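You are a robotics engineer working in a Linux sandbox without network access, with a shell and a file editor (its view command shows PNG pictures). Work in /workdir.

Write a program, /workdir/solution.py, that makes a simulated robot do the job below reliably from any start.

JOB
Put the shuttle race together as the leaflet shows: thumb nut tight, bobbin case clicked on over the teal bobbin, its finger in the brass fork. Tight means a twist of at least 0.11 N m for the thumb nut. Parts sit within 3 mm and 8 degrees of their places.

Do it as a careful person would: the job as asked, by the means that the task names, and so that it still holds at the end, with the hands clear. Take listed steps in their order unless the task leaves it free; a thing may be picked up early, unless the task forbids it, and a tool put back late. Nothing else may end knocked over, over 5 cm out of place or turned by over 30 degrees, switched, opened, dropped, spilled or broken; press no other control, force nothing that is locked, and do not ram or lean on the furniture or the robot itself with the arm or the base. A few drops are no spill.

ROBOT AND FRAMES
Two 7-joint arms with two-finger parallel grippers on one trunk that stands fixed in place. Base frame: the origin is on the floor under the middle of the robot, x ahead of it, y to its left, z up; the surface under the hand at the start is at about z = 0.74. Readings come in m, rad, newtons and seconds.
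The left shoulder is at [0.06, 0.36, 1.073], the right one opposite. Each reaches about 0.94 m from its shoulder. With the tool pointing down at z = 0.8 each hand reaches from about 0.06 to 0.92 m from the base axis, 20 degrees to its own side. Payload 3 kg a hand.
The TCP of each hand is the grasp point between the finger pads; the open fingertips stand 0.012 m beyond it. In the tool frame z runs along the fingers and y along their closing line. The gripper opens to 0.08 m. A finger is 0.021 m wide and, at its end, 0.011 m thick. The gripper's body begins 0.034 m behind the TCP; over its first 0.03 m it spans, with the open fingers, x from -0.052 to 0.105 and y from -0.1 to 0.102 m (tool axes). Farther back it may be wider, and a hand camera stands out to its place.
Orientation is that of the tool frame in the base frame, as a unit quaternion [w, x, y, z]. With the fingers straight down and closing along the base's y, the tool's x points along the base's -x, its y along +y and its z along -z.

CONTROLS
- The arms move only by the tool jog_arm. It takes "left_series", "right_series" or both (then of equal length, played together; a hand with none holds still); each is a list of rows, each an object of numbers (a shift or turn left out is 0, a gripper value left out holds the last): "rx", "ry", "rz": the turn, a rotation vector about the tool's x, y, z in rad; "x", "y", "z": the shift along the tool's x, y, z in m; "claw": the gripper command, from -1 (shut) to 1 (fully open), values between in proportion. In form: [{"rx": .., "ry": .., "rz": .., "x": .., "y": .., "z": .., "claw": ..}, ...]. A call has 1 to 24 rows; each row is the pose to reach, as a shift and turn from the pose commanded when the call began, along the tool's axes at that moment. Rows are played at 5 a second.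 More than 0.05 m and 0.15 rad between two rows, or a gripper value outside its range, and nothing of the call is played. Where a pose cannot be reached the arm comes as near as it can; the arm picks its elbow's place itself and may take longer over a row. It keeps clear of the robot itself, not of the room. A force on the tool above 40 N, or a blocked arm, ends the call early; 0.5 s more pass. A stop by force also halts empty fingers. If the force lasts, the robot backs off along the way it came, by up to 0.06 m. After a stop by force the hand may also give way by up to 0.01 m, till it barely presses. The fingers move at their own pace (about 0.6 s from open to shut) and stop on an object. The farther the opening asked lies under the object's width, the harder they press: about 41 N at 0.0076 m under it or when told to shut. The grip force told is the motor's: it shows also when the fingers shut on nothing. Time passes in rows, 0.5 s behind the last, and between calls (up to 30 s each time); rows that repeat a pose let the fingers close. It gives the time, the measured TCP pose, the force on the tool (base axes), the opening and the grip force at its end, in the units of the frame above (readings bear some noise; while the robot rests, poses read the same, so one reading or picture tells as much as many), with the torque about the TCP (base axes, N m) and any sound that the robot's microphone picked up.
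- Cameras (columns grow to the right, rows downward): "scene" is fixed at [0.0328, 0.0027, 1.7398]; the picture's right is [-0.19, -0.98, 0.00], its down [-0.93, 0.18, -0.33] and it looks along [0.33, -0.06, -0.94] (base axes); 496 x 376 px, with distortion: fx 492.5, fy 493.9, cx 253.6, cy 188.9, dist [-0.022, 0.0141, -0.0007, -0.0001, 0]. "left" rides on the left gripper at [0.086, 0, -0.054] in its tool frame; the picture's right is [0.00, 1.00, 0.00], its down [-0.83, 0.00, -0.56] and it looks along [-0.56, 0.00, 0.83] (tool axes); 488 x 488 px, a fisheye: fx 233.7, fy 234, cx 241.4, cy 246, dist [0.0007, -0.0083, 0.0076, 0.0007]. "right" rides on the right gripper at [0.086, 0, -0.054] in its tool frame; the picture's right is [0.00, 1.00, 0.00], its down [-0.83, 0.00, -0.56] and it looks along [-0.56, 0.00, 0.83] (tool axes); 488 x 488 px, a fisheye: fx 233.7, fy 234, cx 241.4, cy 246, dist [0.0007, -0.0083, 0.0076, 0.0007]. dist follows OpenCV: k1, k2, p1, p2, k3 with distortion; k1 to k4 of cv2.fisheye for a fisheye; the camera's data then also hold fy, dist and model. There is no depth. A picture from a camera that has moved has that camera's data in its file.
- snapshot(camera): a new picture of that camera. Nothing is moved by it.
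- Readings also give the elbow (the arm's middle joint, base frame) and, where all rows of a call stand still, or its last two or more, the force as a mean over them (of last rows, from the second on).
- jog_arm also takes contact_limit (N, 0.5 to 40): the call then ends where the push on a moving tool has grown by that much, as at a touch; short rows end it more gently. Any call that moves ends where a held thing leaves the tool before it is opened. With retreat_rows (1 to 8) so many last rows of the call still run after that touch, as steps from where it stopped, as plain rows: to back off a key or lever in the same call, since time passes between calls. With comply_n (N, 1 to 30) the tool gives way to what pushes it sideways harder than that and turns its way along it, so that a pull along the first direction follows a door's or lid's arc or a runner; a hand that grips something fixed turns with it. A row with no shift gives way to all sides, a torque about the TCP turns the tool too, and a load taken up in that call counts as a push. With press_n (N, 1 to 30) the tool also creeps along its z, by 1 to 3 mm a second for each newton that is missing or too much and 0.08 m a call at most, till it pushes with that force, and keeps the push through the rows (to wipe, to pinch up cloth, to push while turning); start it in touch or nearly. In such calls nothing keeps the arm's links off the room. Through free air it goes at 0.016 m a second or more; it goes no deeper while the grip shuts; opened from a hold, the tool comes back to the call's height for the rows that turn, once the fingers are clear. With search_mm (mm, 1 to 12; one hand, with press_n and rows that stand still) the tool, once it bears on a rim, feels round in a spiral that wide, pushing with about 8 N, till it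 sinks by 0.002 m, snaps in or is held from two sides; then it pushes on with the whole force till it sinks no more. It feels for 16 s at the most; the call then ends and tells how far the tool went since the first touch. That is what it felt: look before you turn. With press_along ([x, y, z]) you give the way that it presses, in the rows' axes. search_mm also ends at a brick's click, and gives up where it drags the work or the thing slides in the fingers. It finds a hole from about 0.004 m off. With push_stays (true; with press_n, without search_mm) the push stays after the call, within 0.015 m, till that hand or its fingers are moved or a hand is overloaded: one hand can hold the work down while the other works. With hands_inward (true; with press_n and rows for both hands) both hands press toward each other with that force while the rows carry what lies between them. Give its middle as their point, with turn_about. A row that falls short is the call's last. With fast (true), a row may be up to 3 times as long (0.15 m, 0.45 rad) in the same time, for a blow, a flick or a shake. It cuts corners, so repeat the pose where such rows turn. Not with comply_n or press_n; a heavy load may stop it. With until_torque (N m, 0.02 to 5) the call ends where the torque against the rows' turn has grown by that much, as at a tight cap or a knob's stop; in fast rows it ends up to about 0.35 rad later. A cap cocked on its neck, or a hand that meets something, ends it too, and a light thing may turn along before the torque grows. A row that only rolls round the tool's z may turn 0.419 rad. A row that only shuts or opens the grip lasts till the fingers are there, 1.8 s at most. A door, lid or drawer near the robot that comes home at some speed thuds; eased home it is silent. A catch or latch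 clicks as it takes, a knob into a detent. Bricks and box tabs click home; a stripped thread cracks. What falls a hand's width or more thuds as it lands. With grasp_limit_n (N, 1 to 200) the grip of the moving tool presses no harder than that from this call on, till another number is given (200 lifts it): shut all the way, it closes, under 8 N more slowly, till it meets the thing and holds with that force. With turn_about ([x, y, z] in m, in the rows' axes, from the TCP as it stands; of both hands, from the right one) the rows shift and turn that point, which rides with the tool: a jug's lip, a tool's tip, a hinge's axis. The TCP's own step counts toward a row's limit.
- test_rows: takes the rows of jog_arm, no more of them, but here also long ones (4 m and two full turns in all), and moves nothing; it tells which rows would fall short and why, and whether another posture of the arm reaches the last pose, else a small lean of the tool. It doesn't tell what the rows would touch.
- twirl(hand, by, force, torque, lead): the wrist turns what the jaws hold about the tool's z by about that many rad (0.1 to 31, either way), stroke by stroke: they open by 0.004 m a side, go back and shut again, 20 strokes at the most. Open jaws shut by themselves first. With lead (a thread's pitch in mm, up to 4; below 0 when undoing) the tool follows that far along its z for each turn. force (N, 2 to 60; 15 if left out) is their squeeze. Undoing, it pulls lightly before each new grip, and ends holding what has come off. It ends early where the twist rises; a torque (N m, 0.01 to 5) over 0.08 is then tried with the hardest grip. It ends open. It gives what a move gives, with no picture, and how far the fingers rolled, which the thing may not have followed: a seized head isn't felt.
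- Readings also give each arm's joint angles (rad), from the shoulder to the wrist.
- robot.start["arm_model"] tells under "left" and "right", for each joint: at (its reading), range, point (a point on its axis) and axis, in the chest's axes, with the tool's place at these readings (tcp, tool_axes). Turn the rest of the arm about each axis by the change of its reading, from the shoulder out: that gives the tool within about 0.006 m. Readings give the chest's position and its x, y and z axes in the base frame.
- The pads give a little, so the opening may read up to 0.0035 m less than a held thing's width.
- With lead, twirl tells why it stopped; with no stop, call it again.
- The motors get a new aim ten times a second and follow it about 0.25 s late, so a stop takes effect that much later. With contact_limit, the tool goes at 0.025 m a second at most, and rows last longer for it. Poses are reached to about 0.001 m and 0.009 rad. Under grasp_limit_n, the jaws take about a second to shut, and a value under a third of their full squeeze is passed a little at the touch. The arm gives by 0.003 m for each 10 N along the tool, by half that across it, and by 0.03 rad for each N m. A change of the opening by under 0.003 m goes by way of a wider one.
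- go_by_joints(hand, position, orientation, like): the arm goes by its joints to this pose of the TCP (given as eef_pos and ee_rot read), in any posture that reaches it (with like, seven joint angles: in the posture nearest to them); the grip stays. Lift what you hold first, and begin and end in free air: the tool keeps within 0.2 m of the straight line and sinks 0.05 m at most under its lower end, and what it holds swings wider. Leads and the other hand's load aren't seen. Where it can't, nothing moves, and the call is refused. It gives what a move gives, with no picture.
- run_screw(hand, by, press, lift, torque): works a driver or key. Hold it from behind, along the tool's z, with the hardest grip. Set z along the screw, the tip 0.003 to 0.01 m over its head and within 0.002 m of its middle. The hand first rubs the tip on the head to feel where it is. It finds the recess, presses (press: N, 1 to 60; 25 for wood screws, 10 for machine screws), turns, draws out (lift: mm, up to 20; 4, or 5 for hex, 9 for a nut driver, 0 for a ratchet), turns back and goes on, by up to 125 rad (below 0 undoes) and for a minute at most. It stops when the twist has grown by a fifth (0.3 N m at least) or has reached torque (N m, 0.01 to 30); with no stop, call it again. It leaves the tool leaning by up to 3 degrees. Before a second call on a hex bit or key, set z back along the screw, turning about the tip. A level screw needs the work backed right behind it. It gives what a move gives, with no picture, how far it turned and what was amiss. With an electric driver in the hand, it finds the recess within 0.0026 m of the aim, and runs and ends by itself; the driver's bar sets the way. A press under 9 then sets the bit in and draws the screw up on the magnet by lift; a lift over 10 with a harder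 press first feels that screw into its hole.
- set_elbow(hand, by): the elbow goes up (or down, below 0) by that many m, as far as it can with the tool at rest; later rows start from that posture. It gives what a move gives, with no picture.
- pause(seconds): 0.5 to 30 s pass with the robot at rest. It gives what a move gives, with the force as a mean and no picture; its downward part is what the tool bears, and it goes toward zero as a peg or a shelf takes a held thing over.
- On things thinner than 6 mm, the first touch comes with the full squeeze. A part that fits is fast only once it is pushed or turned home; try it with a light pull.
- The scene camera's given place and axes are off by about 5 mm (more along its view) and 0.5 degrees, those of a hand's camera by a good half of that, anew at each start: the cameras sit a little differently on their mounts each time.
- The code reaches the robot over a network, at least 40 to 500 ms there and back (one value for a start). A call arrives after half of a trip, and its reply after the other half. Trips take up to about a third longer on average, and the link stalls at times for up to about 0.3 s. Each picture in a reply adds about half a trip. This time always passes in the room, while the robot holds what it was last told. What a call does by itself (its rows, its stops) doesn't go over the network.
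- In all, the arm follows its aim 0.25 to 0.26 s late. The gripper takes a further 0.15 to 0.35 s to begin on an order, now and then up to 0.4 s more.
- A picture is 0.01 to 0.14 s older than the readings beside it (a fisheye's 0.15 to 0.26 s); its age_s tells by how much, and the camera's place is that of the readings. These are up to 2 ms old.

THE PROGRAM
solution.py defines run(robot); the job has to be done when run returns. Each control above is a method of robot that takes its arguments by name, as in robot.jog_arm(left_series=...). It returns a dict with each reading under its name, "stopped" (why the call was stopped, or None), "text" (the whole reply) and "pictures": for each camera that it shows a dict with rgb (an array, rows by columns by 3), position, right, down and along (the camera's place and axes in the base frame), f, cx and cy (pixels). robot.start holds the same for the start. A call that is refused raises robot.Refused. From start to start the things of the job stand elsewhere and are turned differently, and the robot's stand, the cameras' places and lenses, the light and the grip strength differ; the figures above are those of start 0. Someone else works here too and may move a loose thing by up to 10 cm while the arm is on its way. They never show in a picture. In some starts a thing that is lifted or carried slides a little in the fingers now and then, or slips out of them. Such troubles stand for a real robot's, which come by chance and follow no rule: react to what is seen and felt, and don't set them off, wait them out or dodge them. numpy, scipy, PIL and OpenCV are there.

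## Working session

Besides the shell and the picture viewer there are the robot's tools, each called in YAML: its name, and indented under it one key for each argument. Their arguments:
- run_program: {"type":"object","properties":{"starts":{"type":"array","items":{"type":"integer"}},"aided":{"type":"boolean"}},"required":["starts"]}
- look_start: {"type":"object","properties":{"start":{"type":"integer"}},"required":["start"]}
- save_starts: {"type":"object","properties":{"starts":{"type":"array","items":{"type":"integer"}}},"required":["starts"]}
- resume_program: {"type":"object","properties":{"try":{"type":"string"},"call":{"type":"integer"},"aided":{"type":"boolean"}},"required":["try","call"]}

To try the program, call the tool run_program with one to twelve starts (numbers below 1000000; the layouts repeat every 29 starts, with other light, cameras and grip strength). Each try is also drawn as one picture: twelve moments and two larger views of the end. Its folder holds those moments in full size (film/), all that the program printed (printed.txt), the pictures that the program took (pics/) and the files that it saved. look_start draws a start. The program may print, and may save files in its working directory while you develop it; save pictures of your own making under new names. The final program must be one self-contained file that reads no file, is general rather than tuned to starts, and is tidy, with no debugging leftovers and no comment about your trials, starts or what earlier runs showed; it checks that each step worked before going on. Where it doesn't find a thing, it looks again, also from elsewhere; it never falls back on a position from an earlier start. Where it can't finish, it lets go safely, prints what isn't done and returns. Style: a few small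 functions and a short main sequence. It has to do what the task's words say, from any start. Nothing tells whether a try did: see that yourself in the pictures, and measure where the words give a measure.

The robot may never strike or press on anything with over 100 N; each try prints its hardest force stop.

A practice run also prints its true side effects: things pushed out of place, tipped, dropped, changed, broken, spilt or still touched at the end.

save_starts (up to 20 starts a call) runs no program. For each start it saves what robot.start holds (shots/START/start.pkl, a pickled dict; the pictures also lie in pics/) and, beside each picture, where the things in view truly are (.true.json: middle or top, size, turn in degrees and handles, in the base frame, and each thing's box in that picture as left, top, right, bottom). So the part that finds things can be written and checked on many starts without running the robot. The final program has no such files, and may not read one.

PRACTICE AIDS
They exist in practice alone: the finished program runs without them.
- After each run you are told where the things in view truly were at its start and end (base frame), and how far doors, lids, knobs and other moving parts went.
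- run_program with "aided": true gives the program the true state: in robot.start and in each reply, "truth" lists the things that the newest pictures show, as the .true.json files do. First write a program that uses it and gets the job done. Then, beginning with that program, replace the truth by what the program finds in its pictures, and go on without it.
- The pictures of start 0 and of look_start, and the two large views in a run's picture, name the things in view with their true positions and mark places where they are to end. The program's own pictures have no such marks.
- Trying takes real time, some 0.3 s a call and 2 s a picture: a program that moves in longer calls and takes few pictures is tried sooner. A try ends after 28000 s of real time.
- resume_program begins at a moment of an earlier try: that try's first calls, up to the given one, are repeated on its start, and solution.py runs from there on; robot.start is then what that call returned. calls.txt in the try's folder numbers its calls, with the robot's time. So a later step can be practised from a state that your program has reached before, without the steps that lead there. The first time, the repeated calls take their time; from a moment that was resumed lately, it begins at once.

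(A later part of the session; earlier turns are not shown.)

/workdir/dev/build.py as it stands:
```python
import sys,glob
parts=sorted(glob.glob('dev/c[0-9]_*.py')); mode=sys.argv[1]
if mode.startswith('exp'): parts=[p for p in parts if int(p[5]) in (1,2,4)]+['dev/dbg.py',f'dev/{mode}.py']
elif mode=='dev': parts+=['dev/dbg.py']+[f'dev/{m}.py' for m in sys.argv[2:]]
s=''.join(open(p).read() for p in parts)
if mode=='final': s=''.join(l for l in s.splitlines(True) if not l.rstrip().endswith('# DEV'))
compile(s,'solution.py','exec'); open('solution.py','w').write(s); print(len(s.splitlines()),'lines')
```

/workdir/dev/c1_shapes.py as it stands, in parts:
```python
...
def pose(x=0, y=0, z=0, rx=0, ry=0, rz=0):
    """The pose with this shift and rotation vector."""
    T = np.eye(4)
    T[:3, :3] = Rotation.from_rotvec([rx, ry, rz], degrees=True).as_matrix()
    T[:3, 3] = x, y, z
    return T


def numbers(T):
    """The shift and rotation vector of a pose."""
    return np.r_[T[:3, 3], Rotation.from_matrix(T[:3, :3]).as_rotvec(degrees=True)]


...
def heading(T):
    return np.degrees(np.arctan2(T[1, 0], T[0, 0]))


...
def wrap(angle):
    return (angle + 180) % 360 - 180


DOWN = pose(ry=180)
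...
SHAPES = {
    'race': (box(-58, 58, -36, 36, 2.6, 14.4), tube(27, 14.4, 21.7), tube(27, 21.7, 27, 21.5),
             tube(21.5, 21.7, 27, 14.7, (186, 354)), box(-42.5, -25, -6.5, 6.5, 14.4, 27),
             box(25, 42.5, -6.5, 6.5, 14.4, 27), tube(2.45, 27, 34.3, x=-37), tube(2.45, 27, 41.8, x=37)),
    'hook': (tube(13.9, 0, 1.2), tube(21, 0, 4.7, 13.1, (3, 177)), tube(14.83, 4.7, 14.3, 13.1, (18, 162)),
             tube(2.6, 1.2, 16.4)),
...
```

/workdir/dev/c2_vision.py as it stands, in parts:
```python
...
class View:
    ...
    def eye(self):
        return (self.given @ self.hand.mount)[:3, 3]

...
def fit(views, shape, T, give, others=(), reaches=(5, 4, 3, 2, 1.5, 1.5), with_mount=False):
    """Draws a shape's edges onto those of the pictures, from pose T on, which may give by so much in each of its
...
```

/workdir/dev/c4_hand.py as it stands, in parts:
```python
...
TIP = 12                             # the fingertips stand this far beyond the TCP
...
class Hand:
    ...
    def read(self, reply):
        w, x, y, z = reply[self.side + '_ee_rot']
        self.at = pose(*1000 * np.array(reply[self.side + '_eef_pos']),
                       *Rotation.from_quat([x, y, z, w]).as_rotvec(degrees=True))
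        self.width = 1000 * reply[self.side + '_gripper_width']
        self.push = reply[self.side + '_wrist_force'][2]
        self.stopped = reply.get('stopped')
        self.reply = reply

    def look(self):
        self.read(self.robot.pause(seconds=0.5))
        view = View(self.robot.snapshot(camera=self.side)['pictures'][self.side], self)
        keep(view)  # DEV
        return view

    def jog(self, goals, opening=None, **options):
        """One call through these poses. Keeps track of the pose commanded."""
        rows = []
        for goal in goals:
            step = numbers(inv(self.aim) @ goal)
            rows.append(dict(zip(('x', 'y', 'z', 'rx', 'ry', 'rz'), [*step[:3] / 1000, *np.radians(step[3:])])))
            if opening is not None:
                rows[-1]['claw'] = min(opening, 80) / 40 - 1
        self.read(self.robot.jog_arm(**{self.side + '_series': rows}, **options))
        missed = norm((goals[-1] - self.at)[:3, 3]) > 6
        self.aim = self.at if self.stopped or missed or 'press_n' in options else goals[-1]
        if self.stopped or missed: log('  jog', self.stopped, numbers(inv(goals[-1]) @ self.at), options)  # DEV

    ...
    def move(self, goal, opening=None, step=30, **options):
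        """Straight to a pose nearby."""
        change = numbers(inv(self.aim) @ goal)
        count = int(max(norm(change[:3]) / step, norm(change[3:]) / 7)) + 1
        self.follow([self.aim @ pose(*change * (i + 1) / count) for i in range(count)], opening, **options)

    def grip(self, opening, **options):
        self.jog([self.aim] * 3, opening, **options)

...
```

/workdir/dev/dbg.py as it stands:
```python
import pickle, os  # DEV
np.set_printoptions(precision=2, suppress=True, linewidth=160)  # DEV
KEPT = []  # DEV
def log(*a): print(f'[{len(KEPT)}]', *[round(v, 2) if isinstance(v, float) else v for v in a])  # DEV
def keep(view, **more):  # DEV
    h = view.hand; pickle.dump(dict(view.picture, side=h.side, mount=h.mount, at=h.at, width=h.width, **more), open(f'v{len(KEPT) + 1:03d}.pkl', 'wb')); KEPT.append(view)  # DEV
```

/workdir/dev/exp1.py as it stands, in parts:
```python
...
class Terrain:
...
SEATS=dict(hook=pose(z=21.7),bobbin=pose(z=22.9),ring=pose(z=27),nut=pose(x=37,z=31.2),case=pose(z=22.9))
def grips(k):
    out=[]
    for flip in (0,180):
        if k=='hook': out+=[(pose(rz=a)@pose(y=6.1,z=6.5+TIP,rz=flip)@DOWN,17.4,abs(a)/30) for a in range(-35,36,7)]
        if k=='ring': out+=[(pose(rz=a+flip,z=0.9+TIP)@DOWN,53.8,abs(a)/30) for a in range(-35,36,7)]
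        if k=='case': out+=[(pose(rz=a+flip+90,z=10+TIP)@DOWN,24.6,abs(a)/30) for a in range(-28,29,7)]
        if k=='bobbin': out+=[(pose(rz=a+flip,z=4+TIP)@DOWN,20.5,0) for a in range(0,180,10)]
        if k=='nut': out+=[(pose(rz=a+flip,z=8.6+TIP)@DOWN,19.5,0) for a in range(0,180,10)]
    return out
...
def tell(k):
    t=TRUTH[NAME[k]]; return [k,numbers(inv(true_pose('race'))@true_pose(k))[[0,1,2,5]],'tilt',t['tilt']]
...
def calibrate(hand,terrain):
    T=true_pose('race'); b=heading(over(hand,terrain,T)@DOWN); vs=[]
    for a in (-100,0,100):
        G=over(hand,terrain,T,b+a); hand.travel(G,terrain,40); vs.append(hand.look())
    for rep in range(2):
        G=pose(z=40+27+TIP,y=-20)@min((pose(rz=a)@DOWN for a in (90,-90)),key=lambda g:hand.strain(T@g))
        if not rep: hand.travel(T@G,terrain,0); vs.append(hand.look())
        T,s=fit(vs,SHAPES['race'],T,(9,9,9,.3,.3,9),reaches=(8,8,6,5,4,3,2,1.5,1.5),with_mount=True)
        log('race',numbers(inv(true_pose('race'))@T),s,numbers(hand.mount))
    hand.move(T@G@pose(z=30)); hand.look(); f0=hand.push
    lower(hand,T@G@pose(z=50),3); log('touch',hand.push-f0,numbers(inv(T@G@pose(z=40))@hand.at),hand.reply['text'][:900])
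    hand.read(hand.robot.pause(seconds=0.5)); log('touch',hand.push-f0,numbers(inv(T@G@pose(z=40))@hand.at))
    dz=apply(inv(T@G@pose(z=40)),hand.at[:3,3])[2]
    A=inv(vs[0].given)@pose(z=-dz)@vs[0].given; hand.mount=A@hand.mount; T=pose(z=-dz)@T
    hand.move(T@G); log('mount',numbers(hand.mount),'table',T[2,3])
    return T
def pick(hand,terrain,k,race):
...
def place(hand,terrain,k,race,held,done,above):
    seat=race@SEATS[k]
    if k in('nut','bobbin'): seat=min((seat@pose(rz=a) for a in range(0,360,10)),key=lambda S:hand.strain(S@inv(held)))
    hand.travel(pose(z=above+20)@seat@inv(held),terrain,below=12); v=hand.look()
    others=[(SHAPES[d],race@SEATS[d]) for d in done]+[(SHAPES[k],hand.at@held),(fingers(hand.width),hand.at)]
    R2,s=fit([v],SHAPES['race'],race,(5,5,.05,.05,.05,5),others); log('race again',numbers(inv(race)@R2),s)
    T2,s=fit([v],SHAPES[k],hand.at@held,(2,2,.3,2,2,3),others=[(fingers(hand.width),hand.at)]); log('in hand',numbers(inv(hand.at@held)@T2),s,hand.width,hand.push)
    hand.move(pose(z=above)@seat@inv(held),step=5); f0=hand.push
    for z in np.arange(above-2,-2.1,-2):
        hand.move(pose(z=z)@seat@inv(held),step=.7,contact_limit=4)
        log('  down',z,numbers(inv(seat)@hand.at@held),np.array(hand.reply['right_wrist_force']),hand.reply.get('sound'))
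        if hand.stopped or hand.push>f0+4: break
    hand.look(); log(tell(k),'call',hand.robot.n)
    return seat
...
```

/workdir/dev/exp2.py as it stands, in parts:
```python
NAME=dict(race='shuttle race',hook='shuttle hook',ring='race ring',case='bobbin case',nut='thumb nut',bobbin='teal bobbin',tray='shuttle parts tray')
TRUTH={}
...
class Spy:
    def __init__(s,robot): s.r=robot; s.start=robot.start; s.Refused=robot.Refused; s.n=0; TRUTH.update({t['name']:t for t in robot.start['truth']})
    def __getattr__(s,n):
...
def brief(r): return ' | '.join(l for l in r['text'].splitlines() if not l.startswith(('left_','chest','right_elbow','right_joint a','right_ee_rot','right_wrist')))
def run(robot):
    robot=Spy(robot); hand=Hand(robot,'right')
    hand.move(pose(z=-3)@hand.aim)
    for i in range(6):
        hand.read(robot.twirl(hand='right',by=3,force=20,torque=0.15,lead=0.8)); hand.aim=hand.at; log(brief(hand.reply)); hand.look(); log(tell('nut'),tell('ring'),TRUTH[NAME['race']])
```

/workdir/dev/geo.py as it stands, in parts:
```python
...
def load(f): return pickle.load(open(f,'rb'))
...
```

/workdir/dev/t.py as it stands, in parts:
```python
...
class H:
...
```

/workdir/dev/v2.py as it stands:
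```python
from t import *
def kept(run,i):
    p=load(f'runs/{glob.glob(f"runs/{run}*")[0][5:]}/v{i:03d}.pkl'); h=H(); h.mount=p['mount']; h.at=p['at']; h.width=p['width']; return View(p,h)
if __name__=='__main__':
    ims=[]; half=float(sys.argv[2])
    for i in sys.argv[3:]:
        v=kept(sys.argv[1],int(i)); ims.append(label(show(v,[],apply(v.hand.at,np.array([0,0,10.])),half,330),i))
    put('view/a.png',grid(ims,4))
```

resume_program:
  try: "014_start2"
  call: 138
  aided: true

```text
start 2: the program ran to its end; ended at 484 s after 19 calls; force stops 0; side effects: none; picture: runs/015_start2/film.png
truly, at the start (base frame, m): shuttle race middle [0.481, 0.012, 0.761], turned 160.0 degrees; shuttle hook middle [0.629, 0.013, 0.749], turned -20.0 degrees; teal bobbin middle [0.65, -0.106, 0.746], turned 116.0 degrees; race ring middle [0.468, 0.131, 0.746], turned -88.0 degrees; thumb nut middle [0.534, 0.12, 0.748], turned 28.0 degrees; bobbin case middle [0.516, -0.344, 0.749], turned 176.0 degrees; shuttle parts tray middle [0.48, -0.204, 0.747], turned -89.0 degrees; yellow t-shirt middle [0.756, 0.35, 0.777]; leaflet middle [0.806, -0.072, 0.873], turned -92.0 degrees; green long-sleeved top middle [0.753, -0.453, 0.769]
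truly, at the end (base frame, m): shuttle race middle [0.48, 0.01, 0.761], turned 162.0 degrees; shuttle hook middle [0.478, 0.007, 0.771], turned 162.0 degrees; teal bobbin middle [0.479, 0.01, 0.77], turned 152.0 degrees; race ring middle [0.48, 0.01, 0.774], turned 162.0 degrees; thumb nut middle [0.445, 0.022, 0.781], turned 0.0 degrees; bobbin case middle [0.516, -0.344, 0.749], turned 176.0 degrees; shuttle parts tray middle [0.48, -0.204, 0.747], turned -89.0 degrees; leaflet middle [0.806, -0.072, 0.873], turned -92.0 degrees
.01, -0.01] | right_gripper_width: 0.0297 | right_gripper_force: 0.2 | fingers rolled: 3.002 | strokes: 5
[2] ['nut', array([  37. ,   -0.6,   33. , -159. ]), 'tilt', 0] ['ring', array([ 0.,  0., 28.,  0.]), 'tilt', 0] {'name': 'shuttle race', 'centre': [0.48, 0.011, 0.761], 'size': [0.116, 0.072, 0.043], 'yaw': 162.0, 'tilt': 0, 'foot_top_z': [0.74, 0.783]}
[2] time_s: 412.2 | right_eef_pos: [0.4451, 0.0228, 0.7952] | right_mean force: [-0.13, -0.14, -0.1] | right_torque: [-0.03, 0.04, -0.01] | right_gripper_width: 0.0297 | right_gripper_force: 0.1 | fingers rolled: 2.478 | strokes: 6 | stopped: the twist at the wrist rose to the torque asked for
[3] ['nut', array([  36.69,    0.35,   33.  , -160.  ]), 'tilt', 0] ['ring', array([ 0.,  0., 28.,  0.]), 'tilt', 0] {'name': 'shuttle race', 'centre': [0.48, 0.011, 0.761], 'size': [0.116, 0.072, 0.043], 'yaw': 162.0, 'tilt': 0, 'foot_top_z': [0.74, 0.783]}
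[3] time_s: 455.7 | right_eef_pos: [0.4453, 0.0222, 0.7959] | right_mean force: [0.03, -0.11, 0.13] | right_torque: [0.02, 0.02, -0.01] | right_gripper_width: 0.0297 | right_gripper_force: 0.1 | fingers rolled: 3.002 | strokes: 6
[4] ['nut', array([  36.69,    0.35,   33.  , -162.  ]), 'tilt', 0] ['ring', array([ 0.,  0., 28.,  0.]), 'tilt', 0] {'name': 'shuttle race', 'centre': [0.48, 0.011, 0.761], 'size': [0.116, 0.072, 0.043], 'yaw': 162.0, 'tilt': 0, 'foot_top_z': [0.74, 0.783]}
[4] time_s: 468.2 | right_eef_pos: [0.4447, 0.0223, 0.7963] | right_mean force: [0.02, 0.03, 0.33] | right_torque: [-0.01, -0.01, -0.01] | right_gripper_width: 0.0297 | right_gripper_force: 0.0 | fingers rolled: 0.052 | strokes: 2 | stopped: the twist at the wrist rose to the torque asked for
[5] ['nut', array([  36.69,    0.35,   33.  , -162.  ]), 'tilt', 0] ['ring', array([ 0.,  0., 28.,  0.]), 'tilt', 0] {'name': 'shuttle race', 'centre': [0.48, 0.011, 0.761], 'size': [0.116, 0.072, 0.043], 'yaw': 162.0, 'tilt': 0, 'foot_top_z': [0.74, 0.783]}
[5] time_s: 482.8 | right_eef_pos: [0.445, 0.0217, 0.7962] | right_mean force: [-0.1, 0.05, -0.14] | right_torque: [0.0, 0.0, 0.02] | right_gripper_width: 0.0297 | right_gripper_force: 0.0 | fingers rolled: 0.559 | strokes: 2 | stopped: the twist at the wrist rose to the torque asked for
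[6] ['nut', array([  37. ,   -0.6,   33. , -162. ]), 'tilt', 0] ['ring', array([ 0.,  0., 28.,  0.]), 'tilt', 0] {'name': 'shuttle race', 'centre': [0.48, 0.01, 0.761], 'size': [0.116, 0.072, 0.043], 'yaw': 162.0, 'tilt': 0, 'foot_top_z': [0.74, 0.783]}
```

```bash
cd /workdir; python3 - <<'E'
s=open('dev/exp2.py').read()
open('dev/exp2.py','w').write(s[:s.index('def run(')]+'''
def run(robot):
    robot=Spy(robot); hand=Hand(robot,'right')
    hand.move(pose(z=-3.5)@hand.aim)
    def torque(n=4):
        return np.mean([robot.pause(seconds=0.5)['right_torque'] for i in range(n)],0)
    log('zero',torque(8)*1000)
    hand.move(hand.aim@pose(rz=-60)); hand.grip(0); h0=heading(hand.at)
    for a in [60,40,10,5,5,5,3,3,3,3,3,3,3,5,5,10,-3,-3,-3,-3,-3,-5]:
        hand.move(hand.aim@pose(rz=a)); t=torque(); hand.look()
        log('roll',wrap(h0-heading(hand.at)),'torque',t*1000,'F',np.array(hand.reply['right_mean force']),'nut',TRUTH[NAME['nut']]['yaw'],'race',TRUTH[NAME['race']]['yaw'],hand.width,hand.reply['right_gripper_force'])
''')
E
python3 dev/build.py exp2
```

```text
450 lines
```

resume_program:
  try: "014_start2"
  call: 138
  aided: true

```text
start 2: the program ran to its end; ended at 477 s after 165 calls; force stops 0; side effects: race nut is still touched; picture: runs/016_start2/film.png
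truly, at the start (base frame, m): shuttle race middle [0.481, 0.012, 0.761], turned 160.0 degrees; shuttle hook middle [0.629, 0.013, 0.749], turned -20.0 degrees; teal bobbin middle [0.65, -0.106, 0.746], turned 116.0 degrees; race ring middle [0.468, 0.131, 0.746], turned -88.0 degrees; thumb nut middle [0.534, 0.12, 0.748], turned 28.0 degrees; bobbin case middle [0.516, -0.344, 0.749], turned 176.0 degrees; shuttle parts tray middle [0.48, -0.204, 0.747], turned -89.0 degrees; yellow t-shirt middle [0.756, 0.35, 0.777]; leaflet middle [0.806, -0.072, 0.873], turned -92.0 degrees; green long-sleeved top middle [0.753, -0.453, 0.769]
truly, at the end (base frame, m): shuttle race middle [0.48, 0.012, 0.761], turned 161.0 degrees; shuttle hook middle [0.478, 0.008, 0.771], turned 161.0 degrees; teal bobbin middle [0.479, 0.011, 0.77], turned 151.0 degrees; race ring middle [0.48, 0.012, 0.774], turned 161.0 degrees; thumb nut middle [0.445, 0.023, 0.781], turned 8.0 degrees; shuttle parts tray middle [0.48, -0.204, 0.747], turned -89.0 degrees; leaflet middle [0.806, -0.072, 0.873], turned -92.0 degrees
[0] zero [-7.5   1.25 -6.25]
[1] roll 59.92 torque [  5.  -22.5   2.5] F [-0.04 -0.17  0.18] nut 61.0 race 162.0 18.9 21.1
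[2] roll 100.01 torque [ -5. -65.  20.] F [-0.37  0.04  0.21] nut 22.0 race 162.0 18.9 21.0
[3] roll 109.98 torque [  0.  -42.5  22.5] F [-0.48  0.02  0.  ] nut 13.0 race 162.0 18.9 21.1
[4] roll 114.86 torque [  2.5 -50.   47.5] F [ 0.06 -0.36  0.1 ] nut 9.0 race 162.0 18.9 21.8
[5] roll 119.91 torque [  5.  -12.5  40. ] F [-2.98 -1.98  1.  ] nut 7.0 race 162.0 18.6 20.5
[6] roll 125.06 torque [-7.5 37.5 30. ] F [-3.47 -1.91  0.87] nut 7.0 race 162.0 18.9 21.1
[7] roll 128.02 torque [10.   2.5 45. ] F [-3.91 -1.38  0.55] nut 6.0 race 162.0 19.0 20.9
[8] roll 131.18 torque [  7.5   2.5 -15. ] F [-1.15  0.22  0.44] nut 6.0 race 162.0 19.0 21.3
[9] roll 133.84 torque [-15.   27.5 -37.5] F [-3.54 -1.11  1.  ] nut 6.0 race 162.0 19.0 21.8
[10] roll 136.21 torque [-45.    5.  -22.5] F [-4.46 -3.47  0.84] nut 7.0 race 162.0 18.9 21.3
[11] roll 136.11 torque [-62.5 -27.5 -17.5] F [-4.22 -3.02  0.48] nut 7.0 race 162.0 18.9 20.8
[12] roll 136.11 torque [-30.    7.5 -27.5] F [-4.06 -2.7   0.71] nut 7.0 race 162.0 18.9 21.1
[13] roll 136.11 torque [-40. -25.  -5.] F [-3.97 -2.8   0.28] nut 7.0 race 162.0 18.9 20.8
[14] roll 136.11 torque [-80.  -50.  -27.5] F [-1.65 -2.91  0.13] nut 7.0 race 161.0 18.9 21.3
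[15] roll 136.11 torque [-47.5 -22.5 -15. ] F [-1.57 -2.99  0.37] nut 7.0 race 161.0 18.8 21.1
[16] roll 136.11 torque [-40.  -27.5  -2.5] F [-1.92 -2.72  0.29] nut 7.0 race 161.0 18.8 21.1
[17] roll 133.02 torque [-40.  -37.5 -22.5] F [ 2.3  -1.83  0.17] nut 8.0 race 161.0 19.3 21.3
[18] roll 129.94 torque [-45.  -67.5 -15. ] F [ 2.54 -2.49 -0.08] nut 8.0 race 161.0 19.3 21.4
[19] roll 126.88 torque [-25. -40. -15.] F [ 2.28 -2.19 -0.15] nut 8.0 race 161.0 19.3 20.7
[20] roll 124.09 torque [-25. -70.  -5.] F [ 2.53 -2.05 -0.09] nut 8.0 race 161.0 19.3 21.2
[21] roll 120.8 torque [-72.5 -92.5  27.5] F [ 1.37 -3.14  0.04] nut 8.0 race 161.0 19.0 21.2
[22] roll 115.76 torque [ -35. -105.    5.] F [ 4.6  -1.73 -0.05] nut 8.0 race 161.0 18.4 20.9
```

```bash
cd /workdir; python3 - <<'E'
s=open('dev/exp2.py').read()
open('dev/exp2.py','w').write(s[:s.index('def run(')]+'''
def run(robot):
    robot=Spy(robot); hand=Hand(robot,'right')
    hand.move(pose(z=-3.5)@hand.aim); home=hand.aim
    hand.move(hand.aim@pose(rz=-60)); hand.grip(0); hand.move(hand.aim@pose(rz=95))
    for lim,rate in [(0.06,2),(0.1,2),(0.14,2),(0.14,5),(0.18,5),(0.22,5),(0.26,8),(0.3,8),(0.4,15),(0.14,-2),(0.2,-4)]:
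        hand.grip(28); hand.move(home@pose(rz=-60)); hand.grip(0); h0=heading(hand.at); t0=hand.reply['right_torque'][2]
        hand.jog([hand.aim@pose(rz=rate*(i+1)) for i in range(int(min(24,70/abs(rate))))],until_torque=lim); t=hand.reply['right_torque'][2]; st=bool(hand.stopped); F=hand.reply['right_wrist_force']; hand.look()
        log(lim,rate,st,'roll',wrap(h0-heading(hand.at)),'torque',t0,t,hand.reply['right_torque'][2],F,'nut',TRUTH[NAME['nut']]['yaw'],'race',TRUTH[NAME['race']]['yaw'],hand.width,hand.reply['right_gripper_force'])
''')
E
sed -i "s/log('  jog', self.stopped, /log('  jog', str(self.stopped)[:110], /" dev/c4_hand.py; python3 dev/build.py exp2
```

```text
449 lines
```

resume_program:
  try: "014_start2"
  call: 138
  aided: true

```text
start 2: the program ran to its end; ended at 434 s after 70 calls; force stops 0; side effects: race nut is still touched; picture: runs/017_start2/film.png
truly, at the start (base frame, m): shuttle race middle [0.481, 0.012, 0.761], turned 160.0 degrees; shuttle hook middle [0.629, 0.013, 0.749], turned -20.0 degrees; teal bobbin middle [0.65, -0.106, 0.746], turned 116.0 degrees; race ring middle [0.468, 0.131, 0.746], turned -88.0 degrees; thumb nut middle [0.534, 0.12, 0.748], turned 28.0 degrees; bobbin case middle [0.516, -0.344, 0.749], turned 176.0 degrees; shuttle parts tray middle [0.48, -0.204, 0.747], turned -89.0 degrees; yellow t-shirt middle [0.756, 0.35, 0.777]; leaflet middle [0.806, -0.072, 0.873], turned -92.0 degrees; green long-sleeved top middle [0.753, -0.453, 0.769]
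truly, at the end (base frame, m): shuttle race middle [0.48, 0.011, 0.761], turned 161.0 degrees; shuttle hook middle [0.478, 0.008, 0.771], turned 161.0 degrees; teal bobbin middle [0.479, 0.011, 0.77], turned 151.0 degrees; race ring middle [0.48, 0.011, 0.774], turned 161.0 degrees; thumb nut middle [0.445, 0.023, 0.781], turned 65.0 degrees; bobbin case middle [0.516, -0.344, 0.749], turned 176.0 degrees; shuttle parts tray middle [0.48, -0.204, 0.747], turned -89.0 degrees; leaflet middle [0.806, -0.072, 0.873], turned -92.0 degrees
[0]   jog stopped in row 3 (right hand): the torque grew by the amount asked; the commanded pose is now the measured one [  0.28  -0.29   0.31  -0.23   0.21 -45.95] {'until_torque': 0.06}
[1] 0.06 2 True roll 1.97 torque -0.03 0.02 0.01 [-0.4, 1.0, 0.1] nut 26.0 race 162.0 18.5 21.0
[1]   jog stopped in row 8 (right hand): the torque grew by the amount asked; the commanded pose is now the measured one [ -0.08  -0.3    0.21   0.02   0.02 -33.2 ] {'until_torque': 0.1}
[2] 0.1 2 True roll 14.72 torque -0.03 -0.06 -0.02 [0.2, -0.7, -0.2] nut 17.0 race 162.0 18.8 20.4
[2]   jog stopped in row 12 (right hand): the torque grew by the amount asked; the commanded pose is now the measured on [ -0.21  -0.33   0.21  -0.33  -0.03 -25.4 ] {'until_torque': 0.14}
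[3] 0.14 2 True roll 22.75 torque 0.02 -0.06 0.0 [-0.9, -1.0, 0.9] nut 11.0 race 162.0 18.4 21.3
[3]   jog stopped in row 6 (right hand): the torque grew by the amount asked; the commanded pose is now the measured one [ -0.01  -0.5   -0.08   0.01   0.01 -44.99] {'until_torque': 0.14}
[4] 0.14 5 True roll 25.27 torque -0.02 -0.03 -0.05 [-1.1, -0.9, 1.2] nut 8.0 race 162.0 19.0 20.9
[5] 0.18 5 False roll 70.17 torque 0.03 0.09 0.07 [-3.5, -2.2, 1.8] nut 6.0 race 162.0 19.3 21.1
[6] 0.22 5 False roll 70.28 torque 0.04 -0.01 0.02 [-0.2, -1.1, -0.5] nut 5.0 race 162.0 19.0 21.0
[7] 0.26 8 False roll 64.0 torque 0.05 0.12 0.05 [-0.5, -4.0, 1.5] nut 4.0 race 161.0 19.1 20.8
[8] 0.3 8 False roll 63.85 torque 0.04 0.12 -0.01 [0.0, -1.1, 0.6] nut 4.0 race 161.0 19.0 20.8
[9] 0.4 15 False roll 59.99 torque 0.04 0.02 -0.02 [-1.2, -2.7, 0.6] nut 3.0 race 161.0 18.7 20.5
[9]   jog stopped in row 3 (right hand): the torque grew by the amount asked; the commanded pose is now the measured one [-0.58 -0.5  -0.02  0.19 -0.19 42.86] {'until_torque': 0.14}
[10] 0.14 -2 True roll -4.66 torque 0.02 0.01 0.01 [0.0, 0.6, 0.1] nut 4.0 race 161.0 18.6 21.3
[11] 0.2 -4 False roll -67.55 torque 0.03 0.03 -0.02 [0.1, 0.5, 0.2] nut 65.0 race 161.0 18.6 20.9
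```

```bash
cd /workdir; python3 - <<'E'
s=open('dev/c4_hand.py').read()
s=s.replace("""        self.aim = self.at if self.stopped or missed or 'press_n' in options else goals[-1]
""","""        if self.stopped and 'on the row' in self.stopped:
            way = (goals[-1] - self.aim)[:3, 3]
            self.aim = pose(*way * (way @ (self.at - goals[-1])[:3, 3]) / max(way @ way, 1e-6)) @ goals[-1]
        else:
            self.aim = self.at if self.stopped or missed or 'press_n' in options else goals[-1]
""").replace("        keep(view)  # DEV\n","        keep(view, aim=self.aim)  # DEV\n")
s=s.replace("        self.reply = reply\n","        self.reply = reply\n        for l in reply.get('text', '').splitlines():  # DEV\n            if 'sound' in l or 'hear' in l: log('  SOUND', l, [k for k in reply if 'sound' in k or 'hear' in k])  # DEV\n")
open('dev/c4_hand.py','w').write(s)
s=open('dev/exp1.py').read()
s=s.replace("if k=='ring': out+=[(pose(rz=a+flip,z=0.9+TIP)@DOWN,53.8,abs(a)/30) for a in range(-35,36,7)]","if k=='ring': out+=[(pose(y=24.8,rz=90+flip,z=5.2+TIP)@DOWN,13.8,0)]")
s=s.replace("if k=='case': out+=[(pose(rz=a+flip+90,z=10+TIP)@DOWN,24.6,abs(a)/30) for a in range(-28,29,7)]","if k=='case': out+=[(pose(rz=50)@pose(x=-3.5,rz=flip,z=10+TIP)@DOWN,24.6,0)]")
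s=s[:s.index('def run(')]+'''
def run(robot):
    robot=Spy(robot); hand=Hand(robot,'right'); left=Hand(robot,'left'); terrain=Terrain()
    left.move(pose(400,500,1050)@DOWN)
    race=calibrate(hand,terrain); done=[]
    for k,above in [('hook',8),('bobbin',18),('ring',18),('nut',14),('case',19)]:
        held=pick(hand,terrain,k,race); seat=place(hand,terrain,k,race,held,done,above)
        if k=='nut':
            home=hand.aim; stops=0
            for i in range(16):
                if i:
                    hand.grip(28); hand.jog([home@pose(rz=a) for a in np.linspace(wrap(heading(hand.aim)-heading(home))*-1,-80,8)[1:]]); hand.grip(0)
                a0=0 if not i else -80
                hand.jog([home@pose(z=(a-a0)/360*0.8,rz=a) for a in range(a0+20,81,20)],until_torque=0.13); st=bool(hand.stopped)
                if not st: home=home@pose(z=(80-a0)/360*0.8)
                hand.look(); log(i,st,tell(k),TRUTH[NAME['race']]['centre'],TRUTH[NAME['race']]['yaw'],numbers(inv(seat)@hand.at@held)[:3],np.array(hand.reply['right_wrist_force']),'call',robot.n)
                stops+=st
                if stops>1: break
        hand.grip(hand.width+6)
        hand.move(pose(z=30)@hand.aim,step=10); v=hand.look(); log(tell(k),'call',robot.n); done.append(k)
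        R2,s=fit([v],SHAPES['race'],race,(5,5,.05,.05,.05,5),[(SHAPES[d],race@SEATS[d]) for d in done]); log('race after',numbers(inv(race)@R2),s); race=R2
    top=race@SEATS['case']@pose(z=18.4+TIP,rz=heading(inv(race)@hand.aim@DOWN))@DOWN
    hand.move(pose(z=15)@top,0); hand.grip(0); hand.move(top,step=1,contact_limit=3)
    for i in range(14):
        hand.jog([pose(z=-0.8)@hand.aim]*3); log('press',numbers(inv(top)@hand.at)[:3],np.array(hand.reply['right_mean force']))
        if hand.push>28: break
    hand.move(pose(z=40)@hand.aim); hand.look(); log(tell('case'),'call',robot.n)
'''
s=s.replace("log('  down',z,","if z<2 or hand.stopped: log('  down',z,").replace(",hand.reply['text'][:900]","")
open('dev/exp1.py','w').write(s)
E
python3 dev/build.py exp1
```

```text
470 lines
```

run_program:
  starts: [2]
  aided: true

```text
start 2: the program crashed; ended at 161 s after 122 calls; force stops 0; side effects: none; picture: runs/018_start2/film.png
truly, at the start (base frame, m): shuttle race middle [0.481, 0.012, 0.761], turned 160.0 degrees; shuttle hook middle [0.629, 0.013, 0.749], turned -20.0 degrees; teal bobbin middle [0.65, -0.106, 0.746], turned 116.0 degrees; race ring middle [0.468, 0.131, 0.746], turned -88.0 degrees; thumb nut middle [0.534, 0.12, 0.748], turned 28.0 degrees; bobbin case middle [0.516, -0.344, 0.749], turned 176.0 degrees; shuttle parts tray middle [0.48, -0.204, 0.747], turned -89.0 degrees; yellow t-shirt middle [0.756, 0.35, 0.777]; leaflet middle [0.806, -0.072, 0.873], turned -92.0 degrees; green long-sleeved top middle [0.753, -0.453, 0.769]
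truly, at the end (base frame, m): shuttle race middle [0.481, 0.012, 0.761], turned 160.0 degrees; shuttle hook middle [0.479, 0.009, 0.771], turned 160.0 degrees; teal bobbin middle [0.481, 0.012, 0.77], turned 148.0 degrees; race ring middle [0.481, 0.013, 0.774], turned 161.0 degrees; thumb nut middle [0.535, 0.12, 0.748], turned 31.0 degrees; bobbin case middle [0.516, -0.344, 0.749], turned 176.0 degrees; yellow t-shirt middle [0.756, 0.35, 0.777]; leaflet middle [0.806, -0.072, 0.873], turned -92.0 degrees; shuttle parts tray middle [0.48, -0.204, 0.747], turned -89.0 degrees
2 18.7 0.2
[17]   jog stopped in row 3 (right hand): the force on the tool changed by as much as was asked; the commanded pose now l [-0.45 -0.11 -1.7  -0.12  0.14  0.01] {'contact_limit': 4}
[17]   down 8.0 [-0.21 -0.36  9.7   0.09 -0.16 -0.01] [-0.2  1.5  0.6] None
[18] ['bobbin', array([  0.6 ,   1.28,  33.  , -11.  ]), 'tilt', 0] call 72
[19] ['bobbin', array([  0.,   0.,  24., -12.]), 'tilt', 0] call 76
[19] race after [ 0.16 -1.14 -0.03  0.01  0.01  0.16] 0.46
[21] ring fit 0.62 0.49 [ 0.14 -0.03 -0.15  0.16  0.49 -0.12] grip [  0.   24.8  17.2  -0.   -0.  -90. ]
[22] width 13.2 13.8 held [-0.01  0.07  0.54 -0.11  0.23 -0.09] 21.1
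[23] in hand [ 0.58 -0.73 -0.06 -0.28 -0.07 -0.19] 0.54 13.2 -0.6
[24] race again [ 0.39  0.36 -0.03  0.01  0.02  0.07] 0.42
[24] in hand [ 0.49 -0.7  -0.16 -0.05 -0.09 -0.03] 0.61 13.2 0.0
[24]   jog stopped in row 3 (right hand): the force on the tool changed by as much as was asked; the commanded pose now l [ 0.32 -0.12 -1.07 -0.01 -0.16 -0.15] {'contact_limit': 4}
[24]   down 0.0 [-0.06  0.27  1.13 -0.16 -0.01  0.15] [ 0.9 -0.2  0.3] None
[25] ['ring', array([ 0.34, -0.94, 28.  ,  1.  ]), 'tilt', 0] call 104
[26] ['ring', array([ 0.34, -0.94, 28.  ,  1.  ]), 'tilt', 0] call 108
[26] race after [ 0.18 -0.13  0.    0.01 -0.   -0.3 ] 0.39
[28] nut fit 0.65 0.52 [ 0.02  0.44 -0.09  1.32 -0.23  0.03] grip [ 0.   0.  20.6  0.  -0.  20. ]
[29] width 18.9 19.5 held [-0.05 -0.51  0.32 -0.02 -0.23 -0.13] 20.9
[30] in hand [ 0.66  0.44  0.02 -0.06  0.19  0.  ] 0.05 0.0 0.1
[30]   jog stopped in row 1 (right hand): the held thing left the tool; the commanded pose is now the measured one [-128.9    13.86   24.71    0.01   -0.27   -7.22] {}
Traceback (most recent call last):
  File "solution.py", line 450, in run
    held=pick(hand,terrain,k,race); seat=place(hand,terrain,k,race,held,done,above)
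                                         ~~~~~^^^^^^^^^^^^^^^^^^^^^^^^^^^^^^^^^^^^^
  File "solution.py", line 433, in place
    hand.travel(pose(z=above+20)@seat@inv(held),terrain,below=12); v=hand.look()
    ~~~~~~~~~~~^^^^^^^^^^^^^^^^^^^^^^^^^^^^^^^^^^^^^^^^^^^^^^^^^^
  File "solution.py", line 350, in travel
    raise Trouble('the hand did not get where it was sent')
<run_path>.Trouble: the hand did not get where it was sent
```

```bash
cd /workdir; cut -c1-200 runs/018_start2/printed.txt | head -75
```

```text
[4] race [-0.03  0.17  2.53 -0.25 -0.12  0.39] 0.31 [-0.9   2.44  1.51  0.42 -0.48 -0.13]
[4] race [ 0.15 -0.18  5.09 -0.01 -0.04  0.86] 0.51 [-2.07  2.63  0.85 -0.28  0.16 -0.48]
[5]   jog stopped in row 17 (right hand): the force on the tool changed by as much as was asked; the commanded pose now  [ 0.07 -0.13 -5.25 -0.16  0.29 -0.17] {'contact_limit': 3}
[5] touch 0.2 [ 0.07 -0.13  3.8  -0.16  0.29 -0.17]
[5] touch 0.3 [-0.03 -0.1   3.9  -0.19  0.13 -0.18]
[5] mount [-2.06  0.42  4.07 -0.28  0.16 -0.48] table 741.2
[7] hook fit 0.65 0.47 [ 0.1   0.14  0.33  0.03 -0.71 -0.42] grip [ 0.   6.1 18.5  0.  -0.   0. ]
[8] width 16.1 17.4 held [-0.29 -0.24  0.42 -0.21 -0.15 -0.13] 21.4
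[9] in hand [0.6  0.31 0.12 0.15 0.07 0.94] 0.4 16.1 0.5
[10] race again [ 0.4   0.6   0.    0.   -0.   -0.01] 0.43
[10] in hand [0.03 0.39 0.04 0.1  0.66 1.35] 0.32 16.1 -0.8
[10]   down 0.0 [0.04 0.13 0.4  0.   0.04 0.26] [0.6 0.2 1.3] None
[10]   jog stopped in row 3 (right hand): the force on the tool changed by as much as was asked; the commanded pose now l [-0.01  0.14 -2.4  -0.02 -0.08 -0.26] {'contact_limit': 4}
[10]   down -2.0 [ 0.07  0.14  0.4   0.02 -0.08  0.26] [ 0.2 -0.5  0.3] None
[11] ['hook', array([-0.15, -0.59, 22.  , -1.  ]), 'tilt', 0] call 44
[12] ['hook', array([-0.15, -0.59, 22.  , -1.  ]), 'tilt', 0] call 48
[12] race after [ 0.26  0.55 -0.04  0.01  0.01 -0.07] 0.44
[14] bobbin fit 0.6 0.41 [ 0.32 -0.25  0.31 -0.11  0.63  0.43] grip [   0.    0.   16.   -0.   -0. -110.]
[15] width 18.8 20.5 held [-0.02  0.25  0.66  0.15  0.06  0.07] 21.1
[16] in hand [ 0.48 -0.37 -0.01 -0.12  0.05  0.01] 0.63 18.8 -0.5
[17] race again [ 0.19 -1.14 -0.03  0.02 -0.01  0.22] 0.43
[17] in hand [ 0.61 -0.14 -0.08 -0.02 -0.15  0.  ] 0.62 18.7 0.2
[17]   jog stopped in row 3 (right hand): the force on the tool changed by as much as was asked; the commanded pose now l [-0.45 -0.11 -1.7  -0.12  0.14  0.01] {'contact_limit': 4}
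[17]   down 8.0 [-0.21 -0.36  9.7   0.09 -0.16 -0.01] [-0.2  1.5  0.6] None
[18] ['bobbin', array([  0.6 ,   1.28,  33.  , -11.  ]), 'tilt', 0] call 72
[19] ['bobbin', array([  0.,   0.,  24., -12.]), 'tilt', 0] call 76
[19] race after [ 0.16 -1.14 -0.03  0.01  0.01  0.16] 0.46
[21] ring fit 0.62 0.49 [ 0.14 -0.03 -0.15  0.16  0.49 -0.12] grip [  0.   24.8  17.2  -0.   -0.  -90. ]
[22] width 13.2 13.8 held [-0.01  0.07  0.54 -0.11  0.23 -0.09] 21.1
[23] in hand [ 0.58 -0.73 -0.06 -0.28 -0.07 -0.19] 0.54 13.2 -0.6
[24] race again [ 0.39  0.36 -0.03  0.01  0.02  0.07] 0.42
[24] in hand [ 0.49 -0.7  -0.16 -0.05 -0.09 -0.03] 0.61 13.2 0.0
[24]   jog stopped in row 3 (right hand): the force on the tool changed by as much as was asked; the commanded pose now l [ 0.32 -0.12 -1.07 -0.01 -0.16 -0.15] {'contact_limit': 4}
[24]   down 0.0 [-0.06  0.27  1.13 -0.16 -0.01  0.15] [ 0.9 -0.2  0.3] None
[25] ['ring', array([ 0.34, -0.94, 28.  ,  1.  ]), 'tilt', 0] call 104
[26] ['ring', array([ 0.34, -0.94, 28.  ,  1.  ]), 'tilt', 0] call 108
[26] race after [ 0.18 -0.13  0.    0.01 -0.   -0.3 ] 0.39
[28] nut fit 0.65 0.52 [ 0.02  0.44 -0.09  1.32 -0.23  0.03] grip [ 0.   0.  20.6  0.  -0.  20. ]
[29] width 18.9 19.5 held [-0.05 -0.51  0.32 -0.02 -0.23 -0.13] 20.9
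[30] in hand [ 0.66  0.44  0.02 -0.06  0.19  0.  ] 0.05 0.0 0.1
[30]   jog stopped in row 1 (right hand): the held thing left the tool; the commanded pose is now the measured one [-128.9    13.86   24.71    0.01   -0.27   -7.22] {}
Traceback (most recent call last):
  File "solution.py", line 450, in run
    held=pick(hand,terrain,k,race); seat=place(hand,terrain,k,race,held,done,above)
                                         ~~~~~^^^^^^^^^^^^^^^^^^^^^^^^^^^^^^^^^^^^^
  File "solution.py", line 433, in place
    hand.travel(pose(z=above+20)@seat@inv(held),terrain,below=12); v=hand.look()
    ~~~~~~~~~~~^^^^^^^^^^^^^^^^^^^^^^^^^^^^^^^^^^^^^^^^^^^^^^^^^^
  File "solution.py", line 350, in travel
    raise Trouble('the hand did not get where it was sent')
<run_path>.Trouble: the hand did not get where it was sent
```

```bash
cd /workdir; cat > dev/t3.py <<'E'
from v2 import *
CAM=np.array([86.,0,-54])
SEATS=dict(hook=pose(z=21.7),bobbin=pose(z=23.4),ring=pose(z=27.5),nut=pose(x=37,z=31.7),case=pose(z=23))
h=H()
def get(i,mode):
    v=kept('018',i); at=v.hand.at; v.hand=h
    if mode: v.given[:3,3]=np.array(v.picture['position'])*1000+bias
    return v
D=np.array([np.r_[np.array(kept('018',i).picture['position'])*1000-kept('018',i).hand.at[:3,3],kept('018',i).hand.at[:3,:3].ravel()] for i in range(1,31)])
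A=np.vstack([np.c_[np.eye(3),d[3:].reshape(3,3)] for d in D]); x=np.linalg.lstsq(np.vstack([A,[0,0,1,0,0,0]]),np.r_[D[:,:3].ravel(),0],rcond=None)[0]; print(x,(A@x-D[:,:3].ravel()).reshape(-1,3).std(0)); bias=-x[:3]
print('at-aim'); E=np.array([np.r_[(kept('018',i).hand.at-kept('018',i).picture['aim'])[:3,3],numbers(kept('018',i).hand.at@inv(kept('018',i).picture['aim']))[3:]] for i in range(1,31)]); print(E.mean(0),E.std(0)); print(E[:,:3].T)
for mode in (0,1):
    h.mount=np.eye(4); vs=[get(i,mode) for i in (1,2,3,4)]; T=pose(481,12,740,rz=160)
    for rep in range(5):
        T,s=fit(vs,SHAPES['race'],T,(9,9,.1,.3,.3,9),reaches=(8,6,4,3,2,1.5) if rep<2 else (3,2,1.5),with_mount=True); print(numbers(T),s,numbers(h.mount))
    for i,done in [(1,0),(2,0),(3,0),(4,0),(5,0),(10,0),(12,1),(17,1),(19,2),(24,2),(26,3)]:
        T2,s=fit([get(i,mode)],SHAPES['race'],T,(5,5,.05,.05,.05,5),[(SHAPES[d],T@SEATS[d]) for d in list(SEATS)[:done]]); print(i,numbers(inv(T)@T2),round(s,2))
E
python3 dev/t3.py
```

```text
[ -1.03  -0.87   0.    86.22   0.03 -54.18] [0.19 0.12 0.18]
at-aim
[ 0.14 -0.1  -0.2   0.02  0.03  0.06] [0.25 0.38 0.41 0.15 0.14 0.13]
[[ 0.1   0.22 -0.02  0.36 -0.31  0.05  0.26  0.36 -0.04  0.14 -0.06 -0.16  0.4   0.49  0.19 -0.21  0.91  0.41  0.31  0.02  0.09 -0.11  0.09  0.22  0.02 -0.08
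   0.1   0.08 -0.12  0.38]
 [-1.32 -0.48 -0.68  0.21 -0.3  -0.37 -0.43  0.07 -0.13 -0.52 -0.12  0.18  0.   -0.3   0.1   0.4   0.51  0.21  0.01 -0.08 -0.21  0.09 -0.01 -0.24 -0.34 -0.04
   0.3  -0.19  0.51  0.31]
 [-0.3   0.    0.3   0.2  -0.1   0.    0.2  -0.4  -0.7   0.1   0.   -0.8  -0.2  -0.65 -0.65 -0.45  0.    0.    0.3  -0.7  -0.7  -0.5  -0.3  -0.43  0.   -0.6
   1.    0.28 -0.32 -0.62]]
[481.09  11.38 740.    -0.2    0.21 159.86] 0.20202623750263912 [ 0.37  2.59  2.14  1.19 -0.9  -0.08]
[480.91  11.96 740.     0.22   0.24 160.72] 0.36399380720720276 [-1.76  0.15  4.63 -0.02 -0.02 -0.32]
[480.93  12.19 740.01   0.05   0.06 160.86] 0.4954268735851583 [-1.96 -0.23  5.01 -0.27  0.11 -0.48]
[480.93  12.2  740.01   0.04   0.04 160.85] 0.5081261318393928 [-2.02 -0.22  5.06 -0.27  0.13 -0.47]
[480.93  12.2  740.02   0.04   0.03 160.84] 0.5085717947805881 [-2.03 -0.21  5.05 -0.27  0.13 -0.47]
1 [-0.03  0.03 -0.01  0.   -0.   -0.03] 0.62
2 [ 0.12  0.02 -0.01 -0.    0.01 -0.02] 0.55
3 [-0.09  0.01  0.02 -0.    0.   -0.05] 0.59
4 [-0.02 -0.28 -0.06  0.01 -0.    0.31] 0.4
5 [ 0.38 -0.16 -0.09  0.01  0.    0.27] 0.35
10 [ 0.42  0.58  0.   -0.   -0.    0.  ] 0.37
12 [ 0.28  0.52 -0.04  0.    0.01 -0.06] 0.44
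17 [ 0.44 -0.59 -0.03  0.02 -0.01  0.17] 0.43
19 [ 0.41 -0.58 -0.03  0.01  0.01  0.09] 0.47
24 [ 0.77 -0.2  -0.03  0.01  0.01  0.2 ] 0.41
26 [ 0.52 -0.64 -0.01  0.   -0.01 -0.18] 0.41
[481.23  11.53 740.    -0.44  -0.44 159.9 ] 0.1912941564219885 [ 0.56  2.14  1.55  0.81 -0.88 -0.18]
[481.05  12.02 740.01   0.13  -0.53 160.29] 0.33385902166417025 [-0.67  0.02  4.04 -0.23 -0.72 -0.07]
[481.04  12.2  740.01   0.    -0.41 160.4 ] 0.37678920924172865 [-1.2  -0.46  4.59 -0.5  -0.43 -0.17]
[481.07  12.32 740.02  -0.01  -0.18 160.44] 0.4883795740323307 [-1.78 -0.39  5.01 -0.5  -0.17 -0.15]
[481.05  12.32 740.03   0.    -0.1  160.44] 0.4964565627908482 [-1.89 -0.34  5.07 -0.48 -0.13 -0.14]
1 [-0.12  0.04  0.    0.02  0.01 -0.05] 0.61
2 [ 0.21  0.06 -0.02 -0.    0.01 -0.04] 0.54
3 [-0.03 -0.06  0.02 -0.   -0.01 -0.07] 0.59
4 [ 0.01 -0.09 -0.04  0.   -0.    0.27] 0.42
5 [ 0.07 -0.33  0.01 -0.01  0.01  0.13] 0.39
10 [ 0.33  0.27 -0.    0.   -0.01 -0.03] 0.36
12 [ 0.21  0.15 -0.01  0.01 -0.   -0.1 ] 0.47
17 [-0.28 -0.45 -0.    0.01  0.    0.16] 0.44
19 [-0.06 -0.48 -0.    0.    0.02  0.11] 0.47
24 [ 0.35 -0.76  0.01  0.    0.02  0.16] 0.44
26 [ 0.08 -0.91  0.03 -0.    0.   -0.17] 0.41
```

```bash
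cd /workdir; python3 - <<'E'
s=open('dev/exp1.py').read()
s=s.replace("""    left.move(pose(400,500,1050)@DOWN)
    race=calibrate(hand,terrain); done=[]
    for k,above in [('hook',8),('bobbin',18),('ring',18),('nut',14),('case',19)]:""","""    hand.mount=pose(-2.0,0.42,4.07,-0.33,0.1,-0.3); race=pose(480.9,12.0,741.2,rz=160.6); done=['hook','bobbin','ring']
    hand.look()
    for k,above in [('nut',14),('case',19)]:""").replace("TRUTH.update({t['name']:t for t in robot.start['truth']})","TRUTH.update(T0); TRUTH.update({t['name']:t for t in robot.start.get('truth') or []})")
import pickle
T0={t['name']:t for t in pickle.load(open('shots/2/start.pkl','rb')).get('truth',[])} or pickle.load(open('data/2/survey7.pkl','rb'))['truth']
T0={n:{k:(1 if k=='corners' else v) for k,v in t.items() if k in('centre','yaw','tilt','foot_top_z','top_z','corners')} for n,t in T0.items()}
open('dev/exp2.py','w').write('T0='+repr(T0)+'\n'+s)
E
python3 dev/build.py exp2
```

```text
471 lines
```

resume_program:
  try: "018_start2"
  call: 108
  aided: true

```text
start 2: the program crashed; ended at 162 s after 16 calls; force stops 0; side effects: none; picture: runs/019_start2/film.png
truly, at the start (base frame, m): shuttle race middle [0.481, 0.012, 0.761], turned 160.0 degrees; shuttle hook middle [0.629, 0.013, 0.749], turned -20.0 degrees; teal bobbin middle [0.65, -0.106, 0.746], turned 116.0 degrees; race ring middle [0.468, 0.131, 0.746], turned -88.0 degrees; thumb nut middle [0.534, 0.12, 0.748], turned 28.0 degrees; bobbin case middle [0.516, -0.344, 0.749], turned 176.0 degrees; shuttle parts tray middle [0.48, -0.204, 0.747], turned -89.0 degrees; yellow t-shirt middle [0.756, 0.35, 0.777]; leaflet middle [0.806, -0.072, 0.873], turned -92.0 degrees; green long-sleeved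 top middle [0.753, -0.453, 0.769]
truly, at the end (base frame, m): shuttle race middle [0.481, 0.012, 0.761], turned 160.0 degrees; shuttle hook middle [0.479, 0.009, 0.771], turned 160.0 degrees; teal bobbin middle [0.481, 0.012, 0.77], turned 152.0 degrees; race ring middle [0.481, 0.013, 0.774], turned 161.0 degrees; thumb nut middle [0.541, 0.127, 0.75], turned -36.0 degrees; bobbin case middle [0.516, -0.344, 0.749], turned 176.0 degrees; yellow t-shirt middle [0.756, 0.35, 0.777]; leaflet middle [0.806, -0.072, 0.873], turned -92.0 degrees; shuttle parts tray middle [0.48, -0.204, 0.747], turned -89.0 degrees
[3] nut fit 0.72 0.55 [ 0.12  0.09  0.09  0.28 -0.46 -0.05] grip [ 0.   0.  20.6  0.  -0.  20. ]
[4] width 18.5 19.5 held [-0.31  0.57 -0.1   0.23 -0.01  0.01] 21.1
[5] in hand [-0.34 -0.5  -0.01  0.08 -0.07  0.  ] 0.11 0.0 -0.7
[5]   jog stopped in row 1 (right hand): the held thing left the tool; the commanded pose is now the measured one [-129.5    14.63   24.64    0.01   -0.03   -7.31] {}
Traceback (most recent call last):
  File "solution.py", line 451, in run
    held=pick(hand,terrain,k,race); seat=place(hand,terrain,k,race,held,done,above)
                                         ~~~~~^^^^^^^^^^^^^^^^^^^^^^^^^^^^^^^^^^^^^
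  File "solution.py", line 434, in place
    hand.travel(pose(z=above+20)@seat@inv(held),terrain,below=12); v=hand.look()
    ~~~~~~~~~~~^^^^^^^^^^^^^^^^^^^^^^^^^^^^^^^^^^^^^^^^^^^^^^^^^^
  File "solution.py", line 350, in travel
    raise Trouble('the hand did not get where it was sent')
<run_path>.Trouble: the hand did not get where it was sent
```

```bash
cd /workdir; cut -c1-200 runs/019_start2/printed.txt | head -40
```

```text
[3] nut fit 0.72 0.55 [ 0.12  0.09  0.09  0.28 -0.46 -0.05] grip [ 0.   0.  20.6  0.  -0.  20. ]
[4] width 18.5 19.5 held [-0.31  0.57 -0.1   0.23 -0.01  0.01] 21.1
[5] in hand [-0.34 -0.5  -0.01  0.08 -0.07  0.  ] 0.11 0.0 -0.7
[5]   jog stopped in row 1 (right hand): the held thing left the tool; the commanded pose is now the measured one [-129.5    14.63   24.64    0.01   -0.03   -7.31] {}
Traceback (most recent call last):
  File "solution.py", line 451, in run
    held=pick(hand,terrain,k,race); seat=place(hand,terrain,k,race,held,done,above)
                                         ~~~~~^^^^^^^^^^^^^^^^^^^^^^^^^^^^^^^^^^^^^
  File "solution.py", line 434, in place
    hand.travel(pose(z=above+20)@seat@inv(held),terrain,below=12); v=hand.look()
    ~~~~~~~~~~~^^^^^^^^^^^^^^^^^^^^^^^^^^^^^^^^^^^^^^^^^^^^^^^^^^
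  File "solution.py", line 350, in travel
    raise Trouble('the hand did not get where it was sent')
<run_path>.Trouble: the hand did not get where it was sent
```

```bash
cd /workdir; tail -4 runs/018_start2/calls.txt; sed -i "s/^    hand.look()\n    for k,above/XX/" dev/exp2.py; python3 - <<'E'
s=open('dev/exp2.py').read()
s=s.replace("    hand.look()\n    for k,above in [('nut'","    hand.grip(40); hand.look()\n    for k,above in [('nut'")
open('dev/exp2.py','w').write(s)
E
python3 dev/build.py exp2
```

```text
119 159.2 s jog_arm
120 160.3 s pause
121 160.4 s snapshot
122 161.3 s jog_arm
471 lines
```

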